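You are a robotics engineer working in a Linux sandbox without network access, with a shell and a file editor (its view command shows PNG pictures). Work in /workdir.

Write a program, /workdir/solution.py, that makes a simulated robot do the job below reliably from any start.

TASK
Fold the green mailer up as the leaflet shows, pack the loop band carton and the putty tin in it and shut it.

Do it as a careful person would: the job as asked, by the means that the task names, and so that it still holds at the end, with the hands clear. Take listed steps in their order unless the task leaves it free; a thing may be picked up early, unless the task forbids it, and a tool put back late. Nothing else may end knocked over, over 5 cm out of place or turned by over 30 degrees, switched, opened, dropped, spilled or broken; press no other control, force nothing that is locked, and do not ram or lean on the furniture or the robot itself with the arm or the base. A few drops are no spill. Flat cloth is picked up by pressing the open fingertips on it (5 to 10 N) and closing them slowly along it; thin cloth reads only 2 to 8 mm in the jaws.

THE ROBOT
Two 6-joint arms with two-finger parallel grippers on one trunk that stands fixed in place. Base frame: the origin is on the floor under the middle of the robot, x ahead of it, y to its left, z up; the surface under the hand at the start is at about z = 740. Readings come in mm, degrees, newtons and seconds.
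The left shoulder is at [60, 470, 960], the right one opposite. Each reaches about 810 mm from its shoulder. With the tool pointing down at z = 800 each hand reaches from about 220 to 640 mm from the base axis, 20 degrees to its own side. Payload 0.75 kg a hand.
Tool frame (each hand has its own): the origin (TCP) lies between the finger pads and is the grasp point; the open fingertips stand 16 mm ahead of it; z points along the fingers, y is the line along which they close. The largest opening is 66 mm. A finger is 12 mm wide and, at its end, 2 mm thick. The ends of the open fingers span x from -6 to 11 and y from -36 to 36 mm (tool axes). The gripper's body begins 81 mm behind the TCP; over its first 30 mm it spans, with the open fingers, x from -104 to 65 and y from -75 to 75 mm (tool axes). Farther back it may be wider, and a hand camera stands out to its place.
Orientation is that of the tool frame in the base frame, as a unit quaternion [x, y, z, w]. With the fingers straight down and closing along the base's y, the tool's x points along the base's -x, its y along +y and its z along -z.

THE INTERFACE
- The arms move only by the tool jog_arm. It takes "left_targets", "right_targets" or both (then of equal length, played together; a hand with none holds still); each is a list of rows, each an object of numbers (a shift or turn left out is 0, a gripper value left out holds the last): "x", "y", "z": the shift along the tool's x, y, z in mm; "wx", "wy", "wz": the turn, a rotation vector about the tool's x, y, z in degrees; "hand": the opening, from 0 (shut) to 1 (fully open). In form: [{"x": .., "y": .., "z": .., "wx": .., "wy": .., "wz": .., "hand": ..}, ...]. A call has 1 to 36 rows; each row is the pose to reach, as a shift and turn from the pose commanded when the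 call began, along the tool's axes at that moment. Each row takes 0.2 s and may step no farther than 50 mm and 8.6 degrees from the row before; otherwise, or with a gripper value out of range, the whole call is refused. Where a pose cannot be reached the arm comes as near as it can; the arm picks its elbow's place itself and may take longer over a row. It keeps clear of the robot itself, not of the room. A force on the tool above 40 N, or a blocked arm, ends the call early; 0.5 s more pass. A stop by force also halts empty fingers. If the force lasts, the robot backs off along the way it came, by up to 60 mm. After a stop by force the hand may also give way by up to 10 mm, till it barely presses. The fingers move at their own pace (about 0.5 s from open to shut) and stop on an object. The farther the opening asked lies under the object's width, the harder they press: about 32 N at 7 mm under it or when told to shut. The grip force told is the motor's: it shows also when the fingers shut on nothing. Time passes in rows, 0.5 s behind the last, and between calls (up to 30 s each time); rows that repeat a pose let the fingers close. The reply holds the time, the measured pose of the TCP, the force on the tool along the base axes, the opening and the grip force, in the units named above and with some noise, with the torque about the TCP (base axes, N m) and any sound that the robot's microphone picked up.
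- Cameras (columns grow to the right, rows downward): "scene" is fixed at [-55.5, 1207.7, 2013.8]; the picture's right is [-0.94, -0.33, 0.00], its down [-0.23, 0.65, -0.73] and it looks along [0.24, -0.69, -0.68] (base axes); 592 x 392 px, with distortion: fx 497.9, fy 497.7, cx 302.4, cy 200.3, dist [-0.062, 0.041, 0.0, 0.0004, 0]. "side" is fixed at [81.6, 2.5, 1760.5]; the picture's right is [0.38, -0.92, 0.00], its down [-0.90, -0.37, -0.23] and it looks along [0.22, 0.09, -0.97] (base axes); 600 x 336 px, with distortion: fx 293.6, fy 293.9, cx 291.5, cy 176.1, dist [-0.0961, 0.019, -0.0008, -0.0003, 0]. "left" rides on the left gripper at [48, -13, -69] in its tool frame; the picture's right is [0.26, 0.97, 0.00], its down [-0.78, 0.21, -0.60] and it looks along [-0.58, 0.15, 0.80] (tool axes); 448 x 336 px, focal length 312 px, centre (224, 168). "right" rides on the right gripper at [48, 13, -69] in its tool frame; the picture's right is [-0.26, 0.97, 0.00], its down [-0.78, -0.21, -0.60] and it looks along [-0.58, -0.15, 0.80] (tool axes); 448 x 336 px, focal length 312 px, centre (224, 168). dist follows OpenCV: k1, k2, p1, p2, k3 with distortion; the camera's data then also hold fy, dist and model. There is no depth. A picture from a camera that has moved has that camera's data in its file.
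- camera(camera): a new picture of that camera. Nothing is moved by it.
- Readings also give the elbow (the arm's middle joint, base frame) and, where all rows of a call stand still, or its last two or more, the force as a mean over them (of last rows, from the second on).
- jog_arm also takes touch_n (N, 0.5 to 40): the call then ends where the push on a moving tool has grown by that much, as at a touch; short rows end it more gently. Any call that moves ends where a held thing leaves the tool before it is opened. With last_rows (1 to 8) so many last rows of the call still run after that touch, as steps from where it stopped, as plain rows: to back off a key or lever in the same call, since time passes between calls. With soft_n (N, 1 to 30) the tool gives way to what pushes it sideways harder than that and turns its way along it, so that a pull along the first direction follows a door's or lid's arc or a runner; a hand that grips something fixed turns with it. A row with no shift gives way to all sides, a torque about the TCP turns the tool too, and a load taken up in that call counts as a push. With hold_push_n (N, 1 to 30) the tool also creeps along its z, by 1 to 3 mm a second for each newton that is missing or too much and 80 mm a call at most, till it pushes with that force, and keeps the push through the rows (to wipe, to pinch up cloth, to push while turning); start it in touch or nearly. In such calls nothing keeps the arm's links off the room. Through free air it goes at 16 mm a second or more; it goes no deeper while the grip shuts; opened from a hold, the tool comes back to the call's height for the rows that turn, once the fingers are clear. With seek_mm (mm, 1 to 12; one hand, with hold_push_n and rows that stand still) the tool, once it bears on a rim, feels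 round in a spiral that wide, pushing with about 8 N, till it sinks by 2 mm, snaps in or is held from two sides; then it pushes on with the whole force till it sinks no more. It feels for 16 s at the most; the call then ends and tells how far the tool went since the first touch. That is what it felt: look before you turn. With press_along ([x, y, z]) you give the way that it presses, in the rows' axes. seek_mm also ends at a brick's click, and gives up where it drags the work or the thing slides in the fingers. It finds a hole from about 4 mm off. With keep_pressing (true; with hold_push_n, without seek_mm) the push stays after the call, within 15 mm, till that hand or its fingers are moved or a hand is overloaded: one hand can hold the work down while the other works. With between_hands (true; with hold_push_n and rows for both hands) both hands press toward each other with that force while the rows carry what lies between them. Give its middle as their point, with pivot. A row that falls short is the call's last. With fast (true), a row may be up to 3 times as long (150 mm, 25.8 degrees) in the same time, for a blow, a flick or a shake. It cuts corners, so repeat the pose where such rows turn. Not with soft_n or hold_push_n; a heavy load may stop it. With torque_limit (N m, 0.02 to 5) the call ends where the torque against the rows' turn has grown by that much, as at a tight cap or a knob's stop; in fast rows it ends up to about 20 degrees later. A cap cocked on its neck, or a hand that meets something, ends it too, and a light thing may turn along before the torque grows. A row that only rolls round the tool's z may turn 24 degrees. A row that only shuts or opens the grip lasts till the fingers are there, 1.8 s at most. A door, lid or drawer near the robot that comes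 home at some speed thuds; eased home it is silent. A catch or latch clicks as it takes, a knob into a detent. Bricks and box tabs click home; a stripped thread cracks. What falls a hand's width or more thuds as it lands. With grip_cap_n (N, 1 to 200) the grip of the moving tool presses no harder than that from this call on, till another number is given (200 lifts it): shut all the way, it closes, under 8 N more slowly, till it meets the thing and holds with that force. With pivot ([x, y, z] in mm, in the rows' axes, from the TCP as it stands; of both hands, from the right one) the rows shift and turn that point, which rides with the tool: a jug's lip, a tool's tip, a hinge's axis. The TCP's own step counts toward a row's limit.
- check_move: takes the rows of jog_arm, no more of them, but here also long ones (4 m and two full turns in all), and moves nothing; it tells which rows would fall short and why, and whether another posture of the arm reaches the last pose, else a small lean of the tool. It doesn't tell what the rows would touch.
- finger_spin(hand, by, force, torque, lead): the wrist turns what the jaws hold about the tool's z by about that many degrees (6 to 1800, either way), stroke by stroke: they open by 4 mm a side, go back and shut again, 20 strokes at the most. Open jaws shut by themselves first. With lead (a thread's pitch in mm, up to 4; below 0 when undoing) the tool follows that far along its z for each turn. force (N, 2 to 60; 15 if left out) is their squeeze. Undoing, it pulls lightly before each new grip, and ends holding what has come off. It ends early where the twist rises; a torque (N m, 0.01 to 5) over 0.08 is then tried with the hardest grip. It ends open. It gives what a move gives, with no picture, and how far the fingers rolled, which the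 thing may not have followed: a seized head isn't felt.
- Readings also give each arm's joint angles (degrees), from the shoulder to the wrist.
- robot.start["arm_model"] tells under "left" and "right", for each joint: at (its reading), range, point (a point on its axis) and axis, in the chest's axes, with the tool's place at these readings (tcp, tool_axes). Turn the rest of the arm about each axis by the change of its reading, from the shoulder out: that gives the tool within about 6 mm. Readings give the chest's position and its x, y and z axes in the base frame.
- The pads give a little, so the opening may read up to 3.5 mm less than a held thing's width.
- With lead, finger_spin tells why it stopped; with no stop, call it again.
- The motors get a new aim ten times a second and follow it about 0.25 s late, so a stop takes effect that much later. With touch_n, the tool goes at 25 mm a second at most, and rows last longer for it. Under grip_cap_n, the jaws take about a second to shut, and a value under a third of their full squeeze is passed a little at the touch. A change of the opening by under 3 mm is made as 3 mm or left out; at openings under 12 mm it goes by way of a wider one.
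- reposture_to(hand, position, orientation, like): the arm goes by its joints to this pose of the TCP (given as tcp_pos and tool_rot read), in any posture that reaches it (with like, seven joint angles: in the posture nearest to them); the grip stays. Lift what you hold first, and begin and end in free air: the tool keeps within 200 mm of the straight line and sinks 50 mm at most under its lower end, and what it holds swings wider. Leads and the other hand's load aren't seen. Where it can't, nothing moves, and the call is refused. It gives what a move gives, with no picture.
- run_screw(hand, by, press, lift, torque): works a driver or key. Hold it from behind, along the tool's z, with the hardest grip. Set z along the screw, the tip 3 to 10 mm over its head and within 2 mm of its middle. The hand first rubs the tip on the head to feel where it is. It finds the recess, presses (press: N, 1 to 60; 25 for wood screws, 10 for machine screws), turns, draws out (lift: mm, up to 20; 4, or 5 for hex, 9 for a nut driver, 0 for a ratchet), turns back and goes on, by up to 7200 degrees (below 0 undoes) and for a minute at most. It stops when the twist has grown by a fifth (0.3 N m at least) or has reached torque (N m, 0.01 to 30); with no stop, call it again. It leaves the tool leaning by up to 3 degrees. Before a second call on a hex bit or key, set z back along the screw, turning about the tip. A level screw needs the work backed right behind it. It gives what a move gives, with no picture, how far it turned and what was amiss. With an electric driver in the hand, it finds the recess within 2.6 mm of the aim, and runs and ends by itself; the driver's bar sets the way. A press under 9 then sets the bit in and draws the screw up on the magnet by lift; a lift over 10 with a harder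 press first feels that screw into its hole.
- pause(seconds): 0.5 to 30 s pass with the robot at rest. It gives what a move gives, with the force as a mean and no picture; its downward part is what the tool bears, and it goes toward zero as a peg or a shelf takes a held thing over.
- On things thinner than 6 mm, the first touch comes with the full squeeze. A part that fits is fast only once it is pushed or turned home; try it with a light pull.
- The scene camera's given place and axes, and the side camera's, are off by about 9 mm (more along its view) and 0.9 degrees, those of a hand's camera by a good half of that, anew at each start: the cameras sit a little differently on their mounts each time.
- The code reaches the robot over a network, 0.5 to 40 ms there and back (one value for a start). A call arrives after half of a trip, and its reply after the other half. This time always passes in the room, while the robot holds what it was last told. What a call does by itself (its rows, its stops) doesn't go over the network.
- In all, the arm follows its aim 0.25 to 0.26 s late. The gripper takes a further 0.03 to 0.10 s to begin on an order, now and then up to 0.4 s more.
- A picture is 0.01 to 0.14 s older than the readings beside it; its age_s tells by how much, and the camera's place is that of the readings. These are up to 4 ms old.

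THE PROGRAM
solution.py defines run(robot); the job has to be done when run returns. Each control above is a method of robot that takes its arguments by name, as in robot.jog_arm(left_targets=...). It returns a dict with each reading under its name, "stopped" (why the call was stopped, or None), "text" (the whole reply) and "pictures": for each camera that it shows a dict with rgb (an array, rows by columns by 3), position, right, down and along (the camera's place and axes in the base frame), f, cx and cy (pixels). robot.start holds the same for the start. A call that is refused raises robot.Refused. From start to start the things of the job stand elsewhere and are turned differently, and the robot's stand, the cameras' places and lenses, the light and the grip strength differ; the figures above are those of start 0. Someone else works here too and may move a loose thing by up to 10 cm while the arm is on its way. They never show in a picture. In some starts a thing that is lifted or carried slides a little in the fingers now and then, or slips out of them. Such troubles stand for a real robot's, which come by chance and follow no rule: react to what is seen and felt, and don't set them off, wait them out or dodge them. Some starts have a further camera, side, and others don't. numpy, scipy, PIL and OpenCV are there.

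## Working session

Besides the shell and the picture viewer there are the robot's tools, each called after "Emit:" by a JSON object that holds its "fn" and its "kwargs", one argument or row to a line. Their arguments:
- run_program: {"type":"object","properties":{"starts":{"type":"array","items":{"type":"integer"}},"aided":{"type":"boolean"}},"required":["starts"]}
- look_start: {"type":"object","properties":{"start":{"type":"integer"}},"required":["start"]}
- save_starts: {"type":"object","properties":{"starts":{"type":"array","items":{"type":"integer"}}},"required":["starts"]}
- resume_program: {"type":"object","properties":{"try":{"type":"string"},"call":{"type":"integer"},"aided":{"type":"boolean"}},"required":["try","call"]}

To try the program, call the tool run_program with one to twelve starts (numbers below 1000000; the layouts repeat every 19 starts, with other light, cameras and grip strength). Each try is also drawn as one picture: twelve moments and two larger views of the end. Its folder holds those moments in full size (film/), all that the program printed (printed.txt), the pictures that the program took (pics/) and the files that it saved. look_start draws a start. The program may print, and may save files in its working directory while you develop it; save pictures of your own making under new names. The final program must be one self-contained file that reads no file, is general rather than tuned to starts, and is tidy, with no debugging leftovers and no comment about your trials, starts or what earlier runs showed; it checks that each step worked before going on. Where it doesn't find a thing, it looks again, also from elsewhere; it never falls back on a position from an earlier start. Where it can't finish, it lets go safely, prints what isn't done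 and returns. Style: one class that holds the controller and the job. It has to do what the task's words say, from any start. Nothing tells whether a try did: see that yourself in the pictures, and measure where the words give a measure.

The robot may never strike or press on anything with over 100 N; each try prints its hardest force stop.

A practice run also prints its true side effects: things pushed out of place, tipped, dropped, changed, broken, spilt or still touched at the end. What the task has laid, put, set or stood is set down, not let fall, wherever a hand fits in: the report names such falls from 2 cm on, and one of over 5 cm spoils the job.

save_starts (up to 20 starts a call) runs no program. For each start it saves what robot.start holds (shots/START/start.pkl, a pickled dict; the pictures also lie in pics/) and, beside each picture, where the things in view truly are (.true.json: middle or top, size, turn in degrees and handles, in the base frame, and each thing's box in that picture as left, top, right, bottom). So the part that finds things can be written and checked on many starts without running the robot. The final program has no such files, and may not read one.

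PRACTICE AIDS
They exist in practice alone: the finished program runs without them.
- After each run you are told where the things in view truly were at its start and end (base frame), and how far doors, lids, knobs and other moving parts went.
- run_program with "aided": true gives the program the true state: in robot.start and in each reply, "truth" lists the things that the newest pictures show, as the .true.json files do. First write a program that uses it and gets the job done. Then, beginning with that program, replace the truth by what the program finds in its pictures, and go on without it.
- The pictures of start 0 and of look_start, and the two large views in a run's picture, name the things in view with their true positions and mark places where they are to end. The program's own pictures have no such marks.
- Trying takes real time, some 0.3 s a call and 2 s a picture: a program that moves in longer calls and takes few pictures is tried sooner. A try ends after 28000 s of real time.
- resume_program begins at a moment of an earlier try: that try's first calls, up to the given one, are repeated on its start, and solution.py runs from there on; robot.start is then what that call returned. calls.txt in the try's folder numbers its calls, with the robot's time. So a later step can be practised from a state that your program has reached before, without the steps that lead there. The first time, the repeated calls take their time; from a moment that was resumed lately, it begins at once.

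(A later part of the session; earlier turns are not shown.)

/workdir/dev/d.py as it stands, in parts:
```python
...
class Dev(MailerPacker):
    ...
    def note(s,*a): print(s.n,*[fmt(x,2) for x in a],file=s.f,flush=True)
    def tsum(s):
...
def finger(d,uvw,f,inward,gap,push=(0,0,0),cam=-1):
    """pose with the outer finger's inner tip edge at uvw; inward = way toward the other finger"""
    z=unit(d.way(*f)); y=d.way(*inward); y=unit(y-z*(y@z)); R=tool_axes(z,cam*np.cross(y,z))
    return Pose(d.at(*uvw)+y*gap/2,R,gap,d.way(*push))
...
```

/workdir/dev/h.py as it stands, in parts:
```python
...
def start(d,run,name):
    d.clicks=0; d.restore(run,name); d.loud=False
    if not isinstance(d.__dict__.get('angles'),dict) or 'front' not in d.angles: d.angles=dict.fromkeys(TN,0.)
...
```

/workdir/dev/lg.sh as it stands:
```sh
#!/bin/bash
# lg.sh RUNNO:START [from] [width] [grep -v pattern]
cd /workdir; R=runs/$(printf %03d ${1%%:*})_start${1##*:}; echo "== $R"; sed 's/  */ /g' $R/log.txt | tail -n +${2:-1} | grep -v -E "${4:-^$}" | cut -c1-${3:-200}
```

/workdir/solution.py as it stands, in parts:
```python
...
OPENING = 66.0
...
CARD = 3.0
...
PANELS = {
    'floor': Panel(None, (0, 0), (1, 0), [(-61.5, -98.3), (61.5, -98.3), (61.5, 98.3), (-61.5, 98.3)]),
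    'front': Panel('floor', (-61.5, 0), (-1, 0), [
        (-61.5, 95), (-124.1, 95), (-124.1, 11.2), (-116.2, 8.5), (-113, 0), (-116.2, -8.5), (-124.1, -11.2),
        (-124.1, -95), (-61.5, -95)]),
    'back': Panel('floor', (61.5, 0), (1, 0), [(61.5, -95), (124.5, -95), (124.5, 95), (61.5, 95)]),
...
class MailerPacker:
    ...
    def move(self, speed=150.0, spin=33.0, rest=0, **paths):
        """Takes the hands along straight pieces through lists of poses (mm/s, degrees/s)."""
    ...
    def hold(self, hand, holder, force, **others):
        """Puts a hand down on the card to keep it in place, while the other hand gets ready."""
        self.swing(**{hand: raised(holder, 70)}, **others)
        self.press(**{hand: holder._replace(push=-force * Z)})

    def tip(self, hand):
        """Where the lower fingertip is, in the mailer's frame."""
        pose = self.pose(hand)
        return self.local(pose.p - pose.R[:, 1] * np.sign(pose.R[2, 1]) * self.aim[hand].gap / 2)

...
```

```bash
cd /workdir; cat dev/mk2.sh; grep -n "SNAP back" runs/068_start44/log.txt; sed -n '/def tsum/,/def shot/p' dev/d.py | head -30; cat > dev/e30.py <<'E'
def trial(self,variant):
    hand='left'; creases=['front']; edge=(-124.1,-58); roll=180
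    inward = -np.array([*PANELS[creases[-1]].outward, 0.0])
    heading, stand = 90 * inward[0], np.array([*edge, 0.5]) - 4 * inward
    def fw(): self.tsum(); return self.ta.get('FW',0)
    def lifter(point, slope, force=0.0, down=0.0):
        return self.finger(hand, point, slope, heading, OPENING, force * inward - down * Z, roll)
    def meet_edge(slope):
        self.move(**{hand: [lifter(stand + 4 * Z, slope), lifter(stand, slope), lifter(stand, slope, down=2.6)]}, speed=30, rest=1)
        table = self.tip(hand)[2]; t0=self.tip(hand)
        for lift,down in ((-0.5,0),(0,0),(0.4,0)) if variant==0 else ((-0.5,1.5),(-0.5,0),(0.3,0)):
            self.move(**{hand: lifter((*edge, table + lift), slope, 4, down)}, speed=20, rest=1)
            if (self.tip(hand) - stand) @ inward > 2: break
        out.append('[%.1f u%.1f dz%.1f d%.1f fw%.1f]'%(table,self.tip(hand)[0]-edge[0],self.tip(hand)[2]-table,down,fw()))
        return np.append(self.tip(hand)[:2], table)
    out=[]
    self.move(**{hand: lifter(stand + 8 * Z, 80)}, speed=100)
    touch = meet_edge(80)
    for height in np.arange(3, 7.1) if variant<2 else np.arange(2,7.1):
        self.move(**{hand: lifter(touch + height * Z, 80, 4)}, speed=20)
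        if self.tip(hand)[2] > touch[2] + (2 if variant<2 else 1.5): break
    risen=self.tip(hand)[2]-touch[2]
    out.append('top %.1f (h%d z%.1f)'%(fw(),height,risen))
    if variant==0:
        self.move(**{hand: [lifter(touch + 2.5 * Z, 80)] * 2 + [lifter(stand + 2.5 * Z, 80)]}, speed=10)
    else:
        self.move(**{hand: [lifter(touch + (2+k/4) * Z, 80, k) for k in (4,4,3,2,1,0)] + [lifter(stand + 2 * Z, 80)]}, speed=10)
    out.append('res %.1f'%fw())
    meet_edge(72)
    self.move(**{hand:lifter(stand+2*Z-4*inward,72)},speed=20)
    self.note('V',variant,' '.join(out),self.tsum())
def main(d):
    d.hide=('BW','RBE','LBE'); start(d,'068_start44','back')
    d.hold('right', d.finger('right', (-8, -86, CARD), 48), 15, left=d.finger('left', (-128, -58, 70), 80, 90, OPENING, roll=180))
    for k in range(5):
        for v in (0,1,2): trial(d,v)
E
sh dev/mk2.sh dev/h.py dev/e30.py; python3 -c "compile(open('solution.py').read(),'s','exec')"
```

```text
#!/bin/sh
cd /workdir; cat src/*.py dev/d.py dev/clash.py "$@" > solution.py; python3 -m py_compile solution.py
23:109 SNAP back
    def tsum(s):
        t=s.truth or []; o=[]
        for x in t:
            n=x['name']
            if n=='green mailer': s.tbox=np.array([*x['centre'][:2],x['yaw']+90.]); o.append('@%d,%d,%d y%d t%d'%(*x['centre'],x['yaw']+90,x['tilt']))
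            elif 'now' in x:
                k=''.join(w[0] for w in n.split()[2:]).upper(); s.ta[k]=x['now']
                if abs(x['now'])>0.5: o.append(k+':%g'%x['now'])
        return ' '.join(sorted(o))
    def seen(s,name,kw,r):
        s.n+=1
        if 'truth' in r: s.truth=r['truth']
        d=dict(kind='cam' if name=='camera' else name,n=s.n,tag=s.tag,cam=kw.get('camera'),reply=dict(r),state={k:v for k,v in s.reading.items() if k not in('pictures','text','truth')},box=None if s.box is None else s.box.copy(),errors={h:e.copy() for h,e in s.errors.items()})
        s.rec.append(d); t=s.tsum()
        if name=='camera' and s.loud: s.note('cam',kw['camera'],s.tag,t)
    def play(s,plan):
        stop=MailerPacker.play(s,plan); ok=not stop; r=s.reading
        extra=[l[:110] for l in r['text'].split('\n') if not l.startswith(('t:','left_','right_','chest','left joints allow','right joints allow','truth','stops so'))]
        s.rec[-1]['cmd']=dict(s.command); s.rec[-1]['aim']={h:tuple(a) for h,a in s.aim.items()}
        if s.loud or not ok or extra:
            o=[]
            for h,rows in plan.items():
                a=rows[-1][0]; p=s.pose(h); B=about_z(-np.radians(s.box[2])) if s.box is not None else np.eye(3)
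                o.append(f"{h[0]} {fmt(s.local(a.p)) if s.box is not None else ''} e {fmt(B@(p.p-a.p),1)} F {fmt(B@r[h+'_ft_force'])} g{p.gap:.0f}")
            s.note(s.tag,' | '.join(o),(r['stopped'] or '')[:60],*extra,s.tsum())
        return stop
    def shot(s,*cams,tag=None):
```

Emit:
{"fn": "resume_program", "kwargs": {
  "try": "068_start44",
  "call": 109,
  "aided": true
}}

```text
start 44: the program ran to its end; ended at 381 s after 135 calls; force stops 0; side effects: pack box is still touched; picture: runs/069_start44/film.png
truly, at the start (base frame, mm): green mailer middle [314.0, 20.0, 741.0], turned -114.0 degrees; loop band carton middle [304.0, 412.0, 749.0], turned 12.0 degrees; green mailer inside top [317.0, 18.0, 743.0], turned -114.0 degrees; putty tin middle [384.0, -285.0, 749.0], turned -138.0 degrees; green mailer right back ear middle [347.0, -130.0, 741.0], turned to 0.0 degrees (shut 90.0, open 0.0); green mailer right lid wing middle [437.0, -157.0, 741.0], turned to 0.0 degrees (shut 90.0, open 0.0); green mailer left inner wall middle [395.0, 201.0, 741.0], turned to 0.0 degrees (shut 90.0, open 0.0); green mailer back wall middle [399.0, -19.0, 741.0], turned to -0.0 degrees (shut 90.0, open 0.0); green mailer lid middle [482.0, -56.0, 741.0], turned to -0.0 degrees (shut 90.0, open 0.0); green mailer left wall top middle [381.0, 170.0, 741.0], turned to 0.0 degrees (shut 90.0, open 0.0); green mailer right outer wall middle [260.0, -99.0, 741.0], turned to 0.0 degrees (shut 90.0, open 0.0); green mailer right wall top middle [246.0, -131.0, 741.0], turned to 0.0 degrees (shut 90.0, open 0.0); green mailer left outer wall middle [367.0, 138.0, 741.0], turned to 0.0 degrees (shut 90.0, open 0.0); green mailer right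 inner wall middle [232.0, -162.0, 741.0], turned to 0.0 degrees (shut 90.0, open 0.0); green mailer tuck flap middle [562.0, -92.0, 741.0], turned to -0.0 degrees (shut 90.0, open 0.0); green mailer left front ear middle [280.0, 169.0, 741.0], turned to -0.0 degrees (shut 90.0, open 0.0)
truly, at the end (base frame, mm): green mailer middle [426.0, 1.0, 741.0], turned -93.0 degrees; loop band carton middle [304.0, 412.0, 749.0], turned 12.0 degrees; green mailer inside top [430.0, 1.0, 743.0], turned -93.0 degrees; putty tin middle [590.0, -255.0, 749.0], turned -138.0 degrees; green mailer right outer wall middle [419.0, -128.0, 742.0], turned to 0.1 degrees (shut 90.0, open 0.0); green mailer right front ear middle [328.0, -116.0, 742.0], turned to 1.0 degrees (shut 90.0, open 0.0); green mailer right wall top middle [417.0, -163.0, 742.0], turned to 0.6 degrees (shut 90.0, open 0.0); green mailer front wall middle [334.0, 6.0, 742.0], turned to 0.8 degrees (shut 90.0, open 0.0); green mailer right back ear middle [499.0, -119.0, 771.0], turned to -38.4 degrees (shut 90.0, open 0.0); green mailer right inner wall middle [415.0, -198.0, 742.0], turned to -0.0 degrees (shut 90.0, open 0.0); green mailer back wall middle [488.0, -2.0, 773.0], turned to 89.2 degrees (shut 90.0, open 0.0); green mailer right lid wing middle [483.0, -112.0, 865.0], turned to 1.0 degrees (shut 90.0, open 0.0); green mailer lid middle [490.0, -2.0, 864.0], turned to -0.3 degrees (shut 90.0, open 0.0); green mailer left front ear middle [341.0, 128.0, 742.0], turned to 0.0 degrees (shut 90.0, open 0.0); green mailer left outer wall middle [433.0, 131.0, 742.0], turned to 0.0 degrees (shut 90.0, open 0.0); green mailer tuck flap middle [491.0, -2.0, 952.0], turned to 0.2 degrees (shut 90.0, open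 0.0)
truly, parts that move: green mailer right back ear turns from 90 (shut) to 0 (open) degrees: 0 at the start, -69.7 to 1.4 on the way, -38.4 at the end; green mailer right lid wing turns from 90 (shut) to 0 (open) degrees: 0 at the start, 0 to 1.2 on the way, 1 at the end; green mailer left inner wall turns from 90 (shut) to 0 (open) degrees: 0 at the start, 0 to 0 on the way, -0 at the end; green mailer back wall turns from 90 (shut) to 0 (open) degrees: -0 at the start, -0.1 to 159.6 on the way, 89.2 at the end; green mailer lid turns from 90 (shut) to 0 (open) degrees: -0 at the start, -4.5 to 11.9 on the way, -0.3 at the end; green mailer left wall top turns from 90 (shut) to 0 (open) degrees: 0 at the start, 0 to 0 on the way, 0 at the end; green mailer right outer wall turns from 90 (shut) to 0 (open) degrees: 0 at the start, -0.1 to 2 on the way, 0.1 at the end; green mailer right wall top turns from 90 (shut) to 0 (open) degrees: 0 at the start, 0 to 0.7 on the way, 0.6 at the end
```

```bash
cd /workdir; bash dev/lg.sh 69:44 | cut -c1-160
```

```text
== runs/069_start44
120 V 0 [2.0 u0.9 dz0.2 d0.0 fw0.3] top 2.7 (h3 z3.1) res 1.2 [2.4 u1.5 dz-0.1 d0.0 fw1.0] @411,3,741 y2 t0 BW:89.2 RBE:-38.6
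128 V 1 [1.9 u1.6 dz-0.0 d1.5 fw0.9] top 2.5 (h3 z2.0) res 1.2 [2.3 u2.6 dz0.2 d1.5 fw1.1] @412,4,741 y2 t0 BW:89.2 RBE:-38.6
136 V 2 [2.3 u2.9 dz-0.2 d1.5 fw1.0] top 3.5 (h2 z2.4) res 1.2 [2.3 u3.0 dz0.4 d1.5 fw1.0] @413,4,741 y1 t0 BW:89.2 RBE:-38.6
145 V 0 [2.2 u3.7 dz-0.0 d0.0 fw0.9] top 3.9 (h4 z3.3) res 1.3 [2.3 u4.4 dz0.0 d0.0 fw1.1] @415,4,741 y1 t0 BW:89.3 RBE:-38.6
154 V 1 [2.1 u4.7 dz0.0 d1.5 fw1.0] top 4.3 (h3 z3.2) res 1.2 [2.3 u5.4 dz-0.0 d0.0 fw0.9] @417,3,741 y0 t0 BW:89.3 RBE:-38.6
165 V 2 [2.3 u5.4 dz-0.3 d1.5 fw0.9] top 4.2 (h5 z3.3) res 0.9 [2.4 u6.0 dz0.1 d1.5 fw0.7] @417,3,741 y0 t0 BW:89.3 RBE:-38.6
174 V 0 [2.0 u-0.8 dz-0.0 d0.0 fw0.8] top 4.3 (h4 z4.2) res 0.5 [2.4 u6.1 dz-0.2 d0.0 fw0.4] @418,3,741 y0 t0 BW:89.3 RBE:-38.5
182 V 1 [2.2 u6.7 dz-0.0 d1.5 fw0.2] top 1.7 (h3 z2.1) res 1.3 [2.4 u7.5 dz0.1 d1.5 fw1.0] @420,3,741 y-1 t0 BW:89.3 RBE:-38.5
191 V 2 [2.1 u7.3 dz0.0 d1.5 fw1.0] top 4.3 (h3 z3.6) res 1.2 [2.4 u8.1 dz0.0 d1.5 fw1.0] @421,3,741 y-1 t0 BW:89.3 RBE:-38.5
199 V 0 [2.0 u8.0 dz1.4 d0.0 fw1.2] top 2.6 (h3 z2.7) res 1.3 [2.2 u8.7 dz0.3 d0.0 fw1.1] @422,2,741 y-1 t0 BW:89.3 RBE:-38.5
209 V 1 [2.0 u8.9 dz0.3 d1.5 fw1.2] top 3.7 (h4 z2.8) res 1.3 [2.5 u9.7 dz0.5 d0.0 fw1.0] @423,2,741 y-2 t0 BW:89.2 RBE:-38.5
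219 V 2 [2.1 u10.0 dz0.2 d1.5 fw0.4] top 1.5 (h4 z1.5) res 0.3 [2.3 u10.3 dz0.2 d1.5 fw0.2] @424,2,741 y-2 t0 BW:89.2 RBE:-38.5
227 V 0 [2.0 u10.0 dz0.8 d0.0 fw0.2] top 2.1 (h3 z3.0) res 1.3 [2.3 u11.2 dz0.5 d0.0 fw1.4] @426,1,741 y-3 t0 BW:89.2 RBE:-38.5
235 V 1 [2.1 u11.0 dz0.0 d1.5 fw1.2] top 3.8 (h3 z2.7) res 1.3 [2.5 u11.1 dz-0.1 d1.5 fw1.2] @426,1,741 y-3 t0 BW:89.2 RBE:-38.5
244 V 2 [2.1 u-0.5 dz-0.0 d1.5 fw1.2] top 0.8 (h3 z7.0) res 0.8 [2.5 u8.4 dz-0.1 d1.5 fw0.8] @426,1,741 y-3 t0 BW:89.2 RBE:-38.4
```

```bash
cd /workdir; ls; ls dev; wc -l src/*; diff -r src dev/src_068 && echo same
```

```text
__pycache__
dev
pics
runs
shots
solution.py
src
start0
a.png
all_scene.png
all_side.png
ang.py
b.png
cfg.py
clash.py
common.py
core.py
d.py
dry.py
e1.py
e10.py
e11.py
e12.py
e13.py
e14.py
e15.py
e16.py
e17.py
e18.py
e19.py
e2.py
e20.py
e21.py
e22.py
e23.py
e24.py
e25.py
e26.py
e27.py
e28.py
e29.py
e3.py
e30.py
e31.py
e32.py
e33.py
e34.py
e35.py
e36.py
e4.py
e40.py
e41.py
e42.py
e43.py
e44.py
e5.py
e6.py
e7.py
e8.py
e9.py
ed.py
fake.py
final.py
fing1.py
fing2.py
fit1.py
fit10.py
fit2.py
fit3.py
fit4.py
fit5.py
fit6.py
fit7.py
fit8.py
fit9.py
flat.pkl
flat2.pkl
free_left.png
free_right.png
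geo1.py
go.sh
h.py
half.npy
it.py
job.py
kin.py
last.sh
lg.sh
lib.py
mf.py
mk.sh
mk2.sh
mont.py
mosaic.png
mounts.pkl
p1.py
p2.py
p3.py
plat.py
poses.pkl
rd.py
rect.py
res.py
src_064
src_065
src_067
src_068
sum.py
t1.py
t10.py
t11.py
t2.py
t20.py
t21.py
t22.py
t23.py
t24.py
t25.py
t26.py
t27.py
t3.py
t4.py
t5.py
t6.py
t7.py
t8.py
t9.py
tf.py
tf2.py
tq.py
tq2.py
tr.py
v1.py
v2.py
vis0.py
vt.py
  397 src/a_head.py
  229 src/b_arm.py
  191 src/c_calib.py
  135 src/c_see.py
  379 src/d_fold.py
   96 src/e_shut.py
  227 src/f_pack.py
  161 src/g_job.py
 1815 total
same
```

```bash
cd /workdir; cat src/a_head.py src/b_arm.py
```

```text
"""Folds the green mailer, packs the carton and the tin in it and shuts it.

Lengths are in mm, forces in N. Mailer frame: origin under the middle of the floor, u toward the
lid, v to the left, w up. The pose of a hand is the point between its fingertips and its tool axes.
"""
import re
from collections import namedtuple

import cv2
import numpy as np
from scipy import ndimage
from scipy.optimize import least_squares
from scipy.spatial.transform import Rotation

HANDS = ('left', 'right')
SIDE = {'left': 1, 'right': -1}
OTHER = {'left': 'right', 'right': 'left'}
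TABLE, TABLE_FRICTION = 740.0, 0.35
X, Y, Z = np.eye(3)

# The arms: lengths, the joint ranges that are used, and how far the soft joints (degrees) yield to a torque (N m).
UPPER_ARM, FOREARM, HAND_LENGTH = np.array([60.0, 0.0, 300.0]), 300.0, 199.7
JOINT_MIN = np.radians([-173, -102, 17, -173, 4, -173])
JOINT_MAX = np.radians([173, 68, 176, 173, 124, 173])
JOINT_SAG = np.array([0.0, 0.14, 0.21, 0.4, 0.35, 0.5])
JOINT_GIVE = np.array([0.72, 0.18, 0.21, 0.8, 0.45, 0.8])
JOINT_BIAS = np.array([-0.06, 0.05, 0.0, 0.04, 0.17, 0.0])
JOINT_DRAG = np.array([0.12, 0.25, 0.33, 0.13, 0.19, 0.13])
TIP = np.array([3.9, 0.0, 16.0])
OPENING = 66.0
FINGER_LINES = np.array([[(-9.67, 35.24, -10), (-1.05, 33, 16)], [(-1.05, 33, 16), (8.91, 33, 16)],
                         [(8.91, 34.67, 16), (14.49, 45.26, -10)]])

HAND_PARTS = np.array([[(-22, -75, -111), (22, 75, -81)], [(25, -32, -105), (68, 32, -60)],
                       [(-104, -32, -155), (-45, 32, -95)], [(-38, -38, -235), (38, 38, -111)]], float)
HAND_HULL = np.array([(x, y, z) for part in HAND_PARTS for x in part[:, 0] for y in part[:, 1] for z in part[:, 2]])
HAND_SKIN = np.vstack([np.stack(np.meshgrid(*np.linspace(*part, 5).T), -1).reshape(-1, 3) for part in HAND_PARTS])
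FINGER_SKIN = np.array([(x, side, 16 - s) for s in range(0, 66, 5) for x in (-1 - 0.33 * s, 9 + 0.22 * s) for side in (-1, 1)])
STAND_FRONT, STAND_TOP = 175.0, 835.0
DETOURS = [(0, 0), (30, 0), (0, 30), (60, 0), (50, 50), (0, 80), (110, 20), (100, 100)]

# Where the mailer lies (x, y, heading) while it is flat, and once its back wall stands.
FLAT_STATION, STATION = np.array([295.0, 20.0, 11.0]), np.array([400.0, 0.0, 0.0])

# Views of the flat blank: u, v of the spot looked at, distance, tilt, heading and roll of the hand.
SURVEY_VIEWS = [(70, 20, 380, 0, 0, 0), (40, 110, 300, -10, 0, 60), (0, 170, 240, 0, 0, 95), (30, 140, 240, 25, 50, -10),
                (120, 60, 300, 20, 0, 10), (60, 40, 260, 15, 0, -60), (60, 140, 220, 20, -50, 40),
                (90, 120, 190, -10, 0, -20)]

# The left half of the flat blank's outline.
CARD = 3.0
HALF_OUTLINE = [
    (-113, 0), (-116.2, 8.5), (-124.1, 11.2), (-124.1, 95), (-122.1, 95), (-120, 127.1), (-106.2, 152),
    (-67.5, 152), (-65, 149), (-65, 95), (-61.7, 98.3), (-62.6, 161.3), (-58.5, 161.3), (-55.4, 228.5),
    (-45, 228.5), (-43, 229.7), (-22, 229.7), (-20, 228.5), (20, 228.5), (22, 229.7), (43, 229.7),
    (45, 228.5), (55.4, 228.5), (58.5, 161.3), (62.6, 161.3), (61.7, 98.3), (65, 95), (65, 149),
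    (67.5, 152), (106.2, 152), (120, 127.1), (122.1, 95), (124.1, 95), (124.1, 87.2), (127.5, 87.2),
    (129.5, 98.4), (138.5, 112.3), (153.3, 125.7), (177.4, 140.7), (218.6, 140.7), (237.5, 87.2),
    (244.5, 87.4), (244.5, 82.2), (281.4, 82.2), (290, 79.4), (297.1, 73.2), (301, 63.4), (301, 0)]
OUTLINE = np.array(HALF_OUTLINE + [(u, -v) for u, v in HALF_OUTLINE[-2:0:-1]], float)

# The panels: the one that each hangs on, its crease (a point and the way outward) and its outline when flat.
Panel = namedtuple('Panel', 'parent crease outward outline')
PANELS = {
    'floor': Panel(None, (0, 0), (1, 0), [(-61.5, -98.3), (61.5, -98.3), (61.5, 98.3), (-61.5, 98.3)]),
    'front': Panel('floor', (-61.5, 0), (-1, 0), [
        (-61.5, 95), (-124.1, 95), (-124.1, 11.2), (-116.2, 8.5), (-113, 0), (-116.2, -8.5), (-124.1, -11.2),
        (-124.1, -95), (-61.5, -95)]),
    'back': Panel('floor', (61.5, 0), (1, 0), [(61.5, -95), (124.5, -95), (124.5, 95), (61.5, 95)]),
    'lid': Panel('back', (124.5, 0), (1, 0), [(124.5, -87.2), (244.2, -87.2), (244.2, 87.2), (124.5, 87.2)]),
    'flap': Panel('lid', (244.2, 0), (1, 0), [
        (244.2, -82.2), (281.4, -82.2), (290, -79.4), (297.1, -73.2), (301, -63.4), (301, 63.4), (297.1, 73.2),
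        (290, 79.4), (281.4, 82.2), (244.2, 82.2)])}
for _hand in HANDS:
    for _name, _parent, _v, _outline in (
            ('front ear', 'front', 95, [(-65, 95), (-65, 149), (-67.5, 152), (-106.2, 152), (-120, 127.1), (-122.1, 95)]),
            ('back ear', 'back', 95, [(122.1, 95), (120, 127.1), (106.2, 152), (67.5, 152), (65, 149), (65, 95)]),
            ('wall', 'floor', 98.3, [(61.7, 98.3), (62.6, 161.3), (-62.6, 161.3), (-61.7, 98.3)]),
            ('rim', _hand + ' wall', 161.3, [(58.5, 161.3), (58.2, 168.2), (-58.2, 168.2), (-58.5, 161.3)]),
            ('lining', _hand + ' rim', 168.2, [(58.2, 168.2), (55.4, 228.5), (-55.4, 228.5), (-58.2, 168.2)]),
            ('wing', 'lid', 87.2, [(237.5, 87.2), (218.6, 140.7), (177.4, 140.7), (153.3, 125.7), (138.5, 112.3),
                                   (129.5, 98.4), (127.5, 87.2)])):
        PANELS[f'{_hand} {_name}'] = Panel(_parent, (0, SIDE[_hand] * _v), (0, SIDE[_hand]),
                                           [(u, SIDE[_hand] * v) for u, v in _outline[::SIDE[_hand]]])

BOUNDS = np.array([[(*np.min(p.outline, 0), 0), (*np.max(p.outline, 0), CARD)] for p in PANELS.values()])

CORNERS = np.array([(*corner, CARD / 2) for panel in PANELS.values() for corner in panel.outline])
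CORNER_PANELS = np.array([k for k, panel in enumerate(PANELS.values()) for _ in panel.outline])

# The blank in cells of a quarter of a millimetre: 2 on its green face, 1 on its cut edge.
SHEET_CORNER = np.array([-130.0, -235.0])
SHEET = cv2.fillPoly(np.zeros((1880, 1750), np.uint8), [np.int32(np.round(4 * (OUTLINE - SHEET_CORNER)))], 1)
SHEET += cv2.erode(SHEET, np.ones((5, 5), np.uint8))

# Rolling a side in: angle of the wall and of the two creases on its top, slope and tilt of the hand, force.
LIFT_PATH = [(15, 18, 45, 0, 1), (30, 28, 48, 0, 1), (50, 38, 62, 0, 1.5), (68, 50, 78, 15, 2), (82, 65, 86, 28, 2),
             (89, 80, 90, 30, 2.5)]
TUCK_PATH = [(89, 80, 90, 30, 2.5, 15), (90, 105, 90, 30, 3, 11), (90, 130, 96, 28, 3, 2), (90, 150, 102, 28, 2, 2),
             (90, 162, 105, 28, 1, 2)]

# How a side may stand (wall, rim, lining): rolled in, or sprung back.
SIDE_STATES = [(90, 88, 92)] + [(wall, roll / 2, roll / 2) for wall in range(0, 73, 6) for roll in range(0, 151, 15)]

# How the lid may stand after the flap was pushed at the front wall: with the flap inside it, or outside.
LID_STATES = ([{'lid': lid, 'flap': 90 + 0.65 * (90 - lid)} for lid in range(62, 92, 4)]
              + [{'lid': lid, 'flap': flap} for lid in range(30, 85, 6) for flap in (45, 55, 65)])

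# The things to pack: width, corners, the turns that leave it alike, how far off its middle it is gripped,
# its place in the mailer, and places beside the work where it can wait.
Item = namedtuple('Item', 'name width corners alike offset berth spots')
ITEM_HEIGHT, STRIPE = 19.0, 17.0
CARTON = Item('loop band carton', 50.0, np.array([(u, v, w) for u in (-50, 50) for v in (-25, 25) for w in (0, ITEM_HEIGHT)]),
              180, 15.0, (2, 36), ((290, 362), (290, 420), (260, 345)))
TIN = Item('putty tin', 56.0, np.array([(28 * np.cos(a), 28 * np.sin(a), w) for a in np.radians(range(0, 360, 15))
                                        for w in (0, ITEM_HEIGHT)]), 30, 0.0, (-10, 36), ((588, 258), (285, 325), (588, 310)))
PRINT_SPOTS = np.array([(side * u, v, ITEM_HEIGHT) for side in (1, -1) for u in (7, 21, 35, 46, 48.5, 51.5, 54)
                        for v in (-29, -26.5, -23.5, -21, -14, -3, 4, 6.5, 9.5, 12, 21, 23.5, 26.5, 29)])
SEARCH_SPOTS = [(330, 330), (500, 300), (300, 450), (480, 450), (300, 170), (520, 130), (640, 300)]
COMPASS = np.array([(np.cos(a), np.sin(a)) for a in np.radians(np.arange(0, 360, 7.5))])

Pose = namedtuple('Pose', 'p R gap push', defaults=(None, (0.0, 0.0, 0.0)))


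class Failed(Exception):
    """A step that cannot be finished."""


def unit(v):
    v = np.asarray(v, float)
    return v / np.linalg.norm(v)


def sin(degrees):
    return np.sin(np.radians(degrees))


def cos(degrees):
    return np.cos(np.radians(degrees))


def turn(rotvec):
    """The matrix of a rotation vector given in degrees."""
    return cv2.Rodrigues(np.radians(np.asarray(rotvec, float)))[0]


def rotvec(R):
    return Rotation.from_matrix(R).as_rotvec(degrees=True)


def tool_axes(fingers, back):
    """Tool axes from the way the fingers point and, roughly, the side that the camera is on."""
    z = unit(fingers)
    x = unit(back - z * (z @ back))
    return np.column_stack([x, np.cross(z, x), z])


def raised(pose, height):
    return pose._replace(p=pose.p + height * Z)


def folded(name, angles):
    """The turn and the shift that take a panel from the flat blank to its place at these crease angles."""
    panel = PANELS[name]
    if panel.parent is None:
        return np.eye(3), np.zeros(3)
    R, shift = folded(panel.parent, angles)
    fold = turn(angles.get(name, 0.0) * np.array([panel.outward[1], -panel.outward[0], 0]))
    crease = np.array([*panel.crease, CARD / 2])
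    return R @ fold, shift + R @ (crease - fold @ crease)


def between(name, low, high):
    """The guesses for a crease that may stand anywhere in a range."""
    return [{name: angle} for angle in np.arange(low, high + 1, 4.0)]


def about_y(a):
    c, s = np.cos(a), np.sin(a)
    return np.array([[c, 0, s], [0, 1, 0], [-s, 0, c]])


def about_z(a):
    c, s = np.cos(a), np.sin(a)
    return np.array([[c, -s, 0], [s, c, 0], [0, 0, 1]])


def shoulder(hand):
    return np.array([60.0, 470.0 * SIDE[hand], 960.0])


def forward(hand, q):
    """TCP, tool axes, joint axes and a point on each axis, for the joint angles q (radians)."""
    side, base = SIDE[hand], shoulder(hand)
    waist = about_z(-side * q[0])
    upper = waist @ about_y(q[1])
    fore = upper @ about_y(q[2])
    rolled = fore @ about_z(-side * q[3])
    R = rolled @ about_y(q[4]) @ about_z(-side * q[5])
    elbow = base + upper @ UPPER_ARM
    wrist = elbow + fore[:, 2] * FOREARM
    axes = np.array([-side * Z, waist[:, 1], waist[:, 1], -side * fore[:, 2], rolled[:, 1], -side * R[:, 2]])
    return wrist + R[:, 2] * HAND_LENGTH, R, axes, np.array([base, base, elbow, wrist, wrist, wrist])


def inverse(hand, p, R):
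    """The joint angles for a pose of the TCP, with elbow up and wrist down; None if out of reach."""
    side, wrist = SIDE[hand], p - R[:, 2] * HAND_LENGTH - shoulder(hand)
    upper, kink = np.linalg.norm(UPPER_ARM), np.arctan2(UPPER_ARM[0], UPPER_ARM[2])
    stretch = (wrist @ wrist - upper ** 2 - FOREARM ** 2) / (2 * upper * FOREARM)
    if abs(stretch) > 1:
        return None
    bend, heading = np.arccos(stretch), np.arctan2(wrist[1], wrist[0])
    lift = (np.arctan2(np.hypot(*wrist[:2]), wrist[2])
            - np.arctan2(FOREARM * np.sin(bend), upper + FOREARM * np.cos(bend)))
    M = (about_z(heading) @ about_y(lift + bend)).T @ R
    return np.array([-side * heading, lift - kink, bend + kink, -side * np.arctan2(M[1, 2], M[0, 2]),
                     np.arccos(np.clip(M[2, 2], -1, 1)), -side * np.arctan2(M[2, 1], -M[2, 0])])


def past_stand(eye, points):
    """Which points on the table can be seen from eye, over the edge of the robot's stand."""
    share = min(1.0, (STAND_TOP - TABLE) / (eye[2] - TABLE))
    return np.minimum(points[:, 0], points[:, 0] + share * (eye[0] - points[:, 0])) > STAND_FRONT + 10


def project(picture, place, axes, points):
    """The pixels of points, for a camera at place with the axes right, down and along as columns."""
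    d = (points - place) @ axes
    x, y = np.moveaxis(d[..., :2] / np.maximum(d[..., 2:], 1.0), -1, 0)
    if 'dist' in picture:
        k1, k2, p1, p2, k3 = picture['dist']
        r = np.minimum(x * x + y * y, 3)
        gain = 1 + k1 * r + k2 * r * r + k3 * r ** 3
        x, y = x * gain + 2 * p1 * x * y + p2 * (r + 2 * x * x), y * gain + p1 * (r + 2 * y * y) + 2 * p2 * x * y
    return np.stack([picture['f'] * x + picture['cx'], picture.get('fy', picture['f']) * y + picture['cy']], -1)


def rays_of(picture, axes, pixels):
    """The unit directions in which a camera sees these pixels."""
    lens = np.array([[picture['f'], 0, picture['cx']], [0, picture.get('fy', picture['f']), picture['cy']], [0, 0, 1]])
    flat = cv2.undistortPoints(np.reshape(pixels, (-1, 1, 2)).astype(float), lens, np.array(picture.get('dist', [0.0] * 5)))
    rays = np.column_stack([flat[:, 0], np.ones(len(flat))]) @ axes.T
    return rays / np.linalg.norm(rays, axis=1)[:, None]


def camera_pose(picture):
    U, _, V = np.linalg.svd(np.array([picture['right'], picture['down'], picture['along']], float).T)
    return np.array(picture['position'], float), U @ V


def sample(image, pixels, outside=0.0):
    return ndimage.map_coordinates(image, [pixels[..., 1], pixels[..., 0]], order=1, cval=outside)


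def chroma(rgb):
    return rgb.astype(np.float32) @ np.float32([-0.5, 1, -0.5])


def greenness(rgb):
    f = cv2.GaussianBlur(rgb.astype(np.float32), (0, 0), 0.7)
    return (f[..., 1] - np.maximum(f[..., 0], f[..., 2] - 2)) / (f.mean(-1) + 12)


def tint(rgb, item):
    """How much each pixel has of the carton's yellow or the tin's red; above 1 it has that colour."""
    r, g, b = cv2.GaussianBlur(rgb.astype(np.float32), (0, 0), 0.7).transpose(2, 0, 1)
    if item is TIN:
        excess = (r - np.maximum(g, b) - np.maximum(g - b, 0)) / 0.16
    else:
        excess = (np.minimum(r, g) - b - 0.7 * np.abs(r - g)) / 0.26
    return excess / ((r + g + b) / 3 + 12) * (excess > 0.45 * ndimage.maximum_filter(excess, 5))


def patches(mask):
    """The pixels of each patch of a mask."""
    mask = ndimage.binary_opening(mask, np.ones((2, 2)))
    labels, count = ndimage.label(ndimage.binary_dilation(mask, iterations=3))
    found = (np.argwhere(mask & (labels == k + 1))[:, ::-1] for k in range(count))
    return [patch for patch in found if len(patch) > 80]


def grid_search(score, start, spans):
    """The parameters, within spans of start, that score highest; score takes rows of them and a slack in pixels."""
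    x, spans = np.array(start, float), np.array(spans, float)
    for count, slack in ((8, 6.0), (3, 4.0), (3, 2.5), (3, 2.0)):
        steps = [np.linspace(-span, span, 2 * count + 1 if span else 1) for span in spans]
        tries = x + np.stack(np.meshgrid(*steps), -1).reshape(-1, len(x))
        scores = score(tries, slack)
        x, spans = tries[scores.argmax()], spans * 1.3 / count
    return x, scores.max()


def placed(points, frames, origins):
    """A thing's points for each of these poses."""
    return origins[:, None] + points @ frames.transpose(0, 2, 1)


def fit_tin(picture, patch, poses, start, spans):
    """The pose at which the tin's picture holds a red patch and touches it from the most sides, and that share."""
< truncated lines 301-327 >
...llow, dark), weights)) / on_top.sum()

        fits.append(grid_search(score, start, spans))
    return max(fits, key=lambda fit: fit[1])


def turns(axis, degrees):
    return Rotation.from_rotvec(np.outer(degrees, axis), degrees=True).as_matrix()


def edge_points(polygon, step):
    """Points along a polygon's sides and the direction of the side at each."""
    points, ways = [], []
    for a, b in zip(polygon, np.roll(polygon, -1, 0)):
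        length = np.linalg.norm(b - a)
        if length >= 6:
            n = max(1, int((length - 4) / step))
            points.append(a + ((2 + (np.arange(n) + 0.5) / n * (length - 4)) / length)[:, None] * (b - a))
            ways.append(np.tile((b - a) / length, (n, 1)))
    return np.vstack(points), np.vstack(ways)


BORDERS = np.array([(k, *point, w, *way, 0) for k, panel in enumerate(PANELS.values())
                    for point, way in zip(*edge_points(np.array(panel.outline, float), 4.0)) for w in (0, CARD)])


def shaped(angles):
    """The turns and the shifts of all panels at these crease angles."""
    return tuple(map(np.array, zip(*(folded(name, angles) for name in PANELS))))


def borders(shape, which=slice(None), along=0.0):
    """Points on the borders of the panels' faces, in the mailer's frame."""
    rows = BORDERS[which]
    turns, shifts = (a[rows[:, 0].astype(int)] for a in shape)
    return np.einsum('nij,nj->ni', turns, rows[:, 1:4] + along * rows[:, 4:]) + shifts


def cast(shape, place, rays):
    """For each ray: how far off it meets the card, and whether on a green face rather than a cut edge."""
    turns, shifts = shape
    starts, ways = np.einsum('pji,pj->pi', turns, place - shifts), (rays @ turns + 1e-9).astype(np.float32)
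    a, b = ((BOUNDS[:, k] - starts).astype(np.float32)[:, None] / ways for k in (0, 1))
    near, far = np.minimum(a, b).max(-1), np.maximum(a, b).min(-1)
    panel, ray = np.nonzero((near < far) & (near > 0))
    reach = near[panel, ray, None] + (far - near)[panel, ray, None] * np.linspace(0, 1, 5)
    cells = np.int32(4 * (starts[panel, None, :2] + reach[..., None] * ways[panel, ray, None, :2] - SHEET_CORNER) + 0.5)
    sheet = SHEET[cells[..., 1], cells[..., 0]]
    reach = np.where(sheet > 0, reach, np.inf).min(1)
    order = np.argsort(-reach)
    depth, green = np.full(len(rays), np.inf), np.zeros(len(rays), bool)
    depth[ray[order]], green[ray[order]] = reach[order], sheet[order, 0] == 2
    return depth, green


def edge_normals(picture, camera, points, ways, outward):
    """Pixels of edge points and the unit normals of the edges there, on the side of outward."""
    pixels = project(picture, *camera, points)
    along = project(picture, *camera, points + 0.5 * ways) - pixels
    normals = np.column_stack([-along[:, 1], along[:, 0]])
    normals *= np.sign((normals * (project(picture, *camera, points + 0.5 * outward) - pixels)).sum(1))[:, None]
    return pixels, normals / (np.linalg.norm(normals, axis=1)[:, None] + 1e-9)


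def half_level(image, pixels, normals):
    """How far along the normals a nearby fall of the image lies, and how high it is."""
    profile = sample(image, pixels[:, None] + np.arange(-4, 4.1, 0.5)[:, None] * normals[:, None])
    high, low = profile[:, :3].mean(1), profile[:, -3:].mean(1)
    return 0.5 * ((profile[:, 2:-2] - low[:, None]) / (high - low + 1e-6)[:, None]).sum(1) - 3.25, high - low


class MailerPacker:
    """The controller of both arms and the job."""

    def __init__(self, robot):
        self.robot = robot
        self.reading = robot.start
        self.command = {}
        self.drift = {hand: np.zeros(6) for hand in HANDS}
        self.aim = {}
        self.errors = {hand: np.zeros(18) for hand in HANDS}
        self.mount = {}
        self.clear_view = {}
        self.sightings = []
        self.box = None
        self.places = {}
        self.packed = []
        self.load = None
        self.clicks = 0
        self.angles = dict.fromkeys(list(PANELS)[1:], 0.0)
        for hand in HANDS:
            place, axes = camera_pose(robot.start['pictures'][hand])
            p, R = forward(hand, self.joints(hand))[:2]
            self.mount[hand] = R.T @ (place - p), R.T @ axes
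            self.aim[hand] = self.pose(hand)

    # ---------------------------------------------------------------- where the hands truly are

    def joints(self, hand):
        R = Rotation.from_quat(self.reading[hand + '_tool_rot']).as_matrix()
        q = inverse(hand, np.array(self.reading[hand + '_tcp_pos'], float), R)
        return q if q is not None else np.radians(np.delete(self.reading[hand + '_joint angles'], 2))

    def true_tool(self, hand, q, errors=None):
        """The TCP and tool axes at the joint readings q, with the arm's errors taken out.

        errors: six joint offsets, shift and turn of the arm's base, shift and turn of its camera.
        """
        e = self.errors[hand] if errors is None else errors
        p, R = forward(hand, q + np.radians(e[:6]))[:2]
        lean = turn(e[9:12])
        return shoulder(hand) + e[6:9] + lean @ (p - shoulder(hand)), lean @ R

    def true_camera(self, hand, q, errors=None):
        e = self.errors[hand] if errors is None else errors
        p, R = self.true_tool(hand, q, e)
        place, axes = self.mount[hand]
        return p + R @ (place + e[12:15]), R @ turn(e[15:18]) @ axes

    def pose(self, hand):
        p, R = self.true_tool(hand, self.joints(hand))
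        return Pose(p + R @ TIP, R, self.reading[hand + '_gripper_width'])

    def joints_for(self, hand, pose):
        """The joint readings at which the hand truly has this pose; None if it cannot."""
        e = self.errors[hand]
        back = turn(-e[9:12])
        q = inverse(hand, shoulder(hand) + back @ (pose.p - pose.R @ TIP - shoulder(hand) - e[6:9]), back @ pose.R)
        if q is None:
            return None
        q = q - np.radians(e[:6])
        return q if (q > JOINT_MIN).all() and (q < JOINT_MAX).all() else None

    @staticmethod
    def room(pose):
        """How far the hand's body is from the table, and the whole hand from the stand that the arms are on."""
        body = pose.p + (HAND_HULL - TIP) @ pose.R.T
        tips = pose.p + np.outer(np.sign(HAND_HULL[:, 1]) * (pose.gap / 2 + 2), pose.R[:, 1])
        points = np.linspace(tips, body, 13).reshape(-1, 3)
        return min(body[:, 2].min() - TABLE, np.maximum(points[:, 0] - STAND_FRONT, points[:, 2] - STAND_TOP).min())

    # ---------------------------------------------------------------- moving

    def order(self, control, **arguments):
        try:
            self.reading = getattr(self.robot, control)(**arguments)
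        except self.robot.Refused as refusal:
            raise Failed(f'the robot refused a move: {refusal}') from refusal

    def wait(self, seconds):
        self.order('pause', seconds=seconds)

    @staticmethod
    def loads(hand, q, push):
        """The joint torques (N m) that bear the arm's weight, and those that make the push."""
        p, R, axes, points = forward(hand, q)
        masses = ((0.8, points[1:3].mean(0), 2), (0.75, points[2:4].mean(0), 3),
                  (0.9, points[3] + R @ [-15, 0, 75], 6))
        weight = np.zeros(6)
        for mass, centre, n in masses:
            weight[:n] += 9.81e-3 * mass * np.cross(axes, centre - points)[:n, 2]
        return weight, 1e-3 * np.cross(axes, p + R @ TIP - points) @ np.asarray(push, float)

    def motor_pose(self, hand, q, push, drift):
        """What to command so that the soft, dragging joints come to rest at q."""
        weight, work = self.loads(hand, q, push)
        drag = JOINT_DRAG + np.array([0, 0.07 * abs(weight[1]), 0, 0, 0, 0])
        return forward(hand, q + np.radians(JOINT_BIAS + JOINT_SAG * weight + JOINT_GIVE * work + drag * drift))[:2]

    def anchor(self, hand):
        """Commands the present pose anew, so that later shifts start from a known command."""
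        here = self.pose(hand)
        self.drift[hand] = np.zeros(6)
        p, R = self.motor_pose(hand, self.joints(hand), here.push, 0.0)
        self.order('reposture_to', hand=hand, position=p.tolist(), orientation=Rotation.from_matrix(R).as_quat().tolist())
        self.command[hand], self.aim[hand] = (p, R), here._replace(gap=self.aim[hand].gap)

    def steps(self, paths, speed, spin):
        """Both hands' paths cut into rows; a path that is shorter waits at its end."""
        rows = {hand: [] for hand in paths}
        last = {hand: self.aim[hand] for hand in paths}
        for k in range(max(map(len, paths.values()))):
            goals = {hand: path[min(k, len(path) - 1)] for hand, path in paths.items()}
            turns = {hand: rotvec(last[hand].R.T @ goal.R) for hand, goal in goals.items()}
            n = max(max(np.linalg.norm(goal.p - last[hand].p) / speed, np.linalg.norm(turns[hand]) / spin)
                    for hand, goal in goals.items())
            n = max(1, int(np.ceil(5 * n - 1e-6)))
            for hand, goal in goals.items():
                a = last[hand]
                gap = a.gap if goal.gap is None else goal.gap
                for t in np.arange(1, n + 1) / n:
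                    rows[hand].append(Pose(a.p + t * (goal.p - a.p), a.R @ turn(t * turns[hand]),
                                           a.gap + t * (gap - a.gap),
                                           (1 - t) * np.asarray(a.push) + t * np.asarray(goal.push)))
                last[hand] = rows[hand][-1]
        return rows

    def move(self, speed=150.0, spin=33.0, rest=0, **paths):
        """Takes the hands along straight pieces through lists of poses (mm/s, degrees/s)."""
        paths = {hand: [path] if isinstance(path, Pose) else list(path) for hand, path in paths.items()}
        rows = {hand: poses + poses[-1:] * rest for hand, poses in self.steps(paths, speed, spin).items()}
        plan = {hand: self.motor_rows(hand, poses) for hand, poses in rows.items()}
        count = len(next(iter(plan.values())))
        for first in range(0, count, 36):
            stop = self.play({hand: plan[hand][first:first + 36] for hand in plan})
            if stop and 'left the tool' not in self.reading['text']:
                raise Failed('a hand met something on its way')
            if stop:
                done = min(first + stop, count - 1)
                return self.move(speed, spin, **{hand: poses[done:] for hand, poses in rows.items()})

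    def motor_rows(self, hand, poses):
        drift, rows = self.drift[hand], []
        q = self.joints_for(hand, self.aim[hand])
        q = self.joints(hand) if q is None else q
        for pose in poses:
            before, q = q, self.joints_for(hand, pose)
            if q is None:
                raise Failed(f'the {hand} hand cannot reach {np.round(pose.p).tolist()}')
            drift = np.clip(drift + np.degrees(q - before) / 0.15, -1, 1)
            rows.append((pose, drift, self.motor_pose(hand, q, pose.push, drift)))
        return rows

    def play(self, plan):
        """One call of jog_arm; gives the row at which it was stopped, or 0."""
        targets = {}
        for hand, rows in plan.items():
            p0, R0 = self.command[hand]
            targets[hand + '_targets'] = [
                dict(zip(('x', 'y', 'z', 'wx', 'wy', 'wz', 'hand'),
                         map(float, [*R0.T @ (p - p0), *rotvec(R0.T @ R), np.clip(pose.gap / OPENING, 0, 1)])))
                for pose, _, (p, R) in rows]
        self.order('jog_arm', **targets)
        self.clicks += self.reading['text'].count('click')
        stop = 0
        if self.reading['stopped'] or 'out of reach' in self.reading['text']:
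            row = re.search(r'in row (\d+)', self.reading['text'])
            stop = min(int(row[1]) if row else 36, len(rows))
        reply = self.reading
        for hand, rows in plan.items():
            self.aim[hand], self.drift[hand], self.command[hand] = rows[stop - 1]
            if stop:
                self.anchor(hand)
        self.reading = dict(self.reading, text=reply['text'])
        return stop

    def swing(self, **goals):
        """Takes the hands to their goals through free air."""
        self.move(speed=190.0, spin=35.0, rest=1, **{hand: self.free_path(hand, goal) for hand, goal in goals.items()})

    def free_path(self, hand, goal):
        """A path on which the joints turn evenly, bulged outward or upward as far as the card needs it."""
        start, a, b = self.aim[hand], self.joints(hand), self.joints_for(hand, goal)
        if b is None:
            raise Failed(f'the {hand} hand cannot reach {np.round(goal.p).tolist()}')
        plain = []
        for t in np.linspace(0, 1, 7)[1:-1]:
            p, R = self.true_tool(hand, a + t * (b - a))
            p = p + R @ TIP
            plain.append(Pose(np.append(p[:2], max(p[2], min(start.p[2], goal.p[2]))), R, goal.gap))
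        if self.box is None:
            return plain + [goal]
        enough, best = min(20, *self.card_room([start, goal]) - 2), (-np.inf, plain)
        for out, up in DETOURS:
            path = [pose._replace(p=pose.p + share * (out * SIDE[hand] * Y + up * Z))
                    for pose, share in zip(plain, (0.7, 1, 1, 1, 0.7))]
            poses = self.steps({hand: path + [goal]}, 75, 30)[hand]
            if all(self.joints_for(hand, pose) is not None for pose in poses):
                room = self.card_room(poses).min()
                best = max(best, (min(room, enough) - 0.04 * (out + up), path), key=lambda choice: choice[0])
                if room >= enough:
                    break
        if out or up: self.note('detour', hand, best[1][2].p - plain[2].p, enough, best[0])
        return best[1] + [goal]

    # ---------------------------------------------------------------- the mailer's frame

    def at(self, u, v, w):
        return np.array([*self.box[:2], TABLE]) + self.way(u, v, w)

    def way(self, u, v, w):
        return about_z(np.radians(self.box[2])) @ np.array([u, v, w], float)

    def local(self, p):
        return (p - np.array([*self.box[:2], TABLE])) @ about_z(np.radians(self.box[2]))

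    def on(self, name, point, angles):
        """Where a point of the flat blank is when the creases stand at these angles."""
        R, shift = folded(name, angles)
        return self.at(*R @ np.array(point, float) + shift)

    def card_room(self, poses, spared=0):
        """How far the hand is from the card at each pose; spared is a length of the fingertips to leave out."""
        turns, shifts = shaped(self.angles)
        fingers, rooms = FINGER_SKIN[FINGER_SKIN[:, 2] <= 16 - spared], []
        for pose in poses:
            skin = np.vstack([HAND_SKIN, fingers * [1, 0.45 * pose.gap, 1]])
            flat = (self.local(pose.p + (skin - TIP) @ pose.R.T) - shifts[:, None]) @ turns
            rooms.append(np.linalg.norm(flat - np.clip(flat, BOUNDS[:, :1], BOUNDS[:, 1:]), axis=-1).min())
        return np.array(rooms)
```

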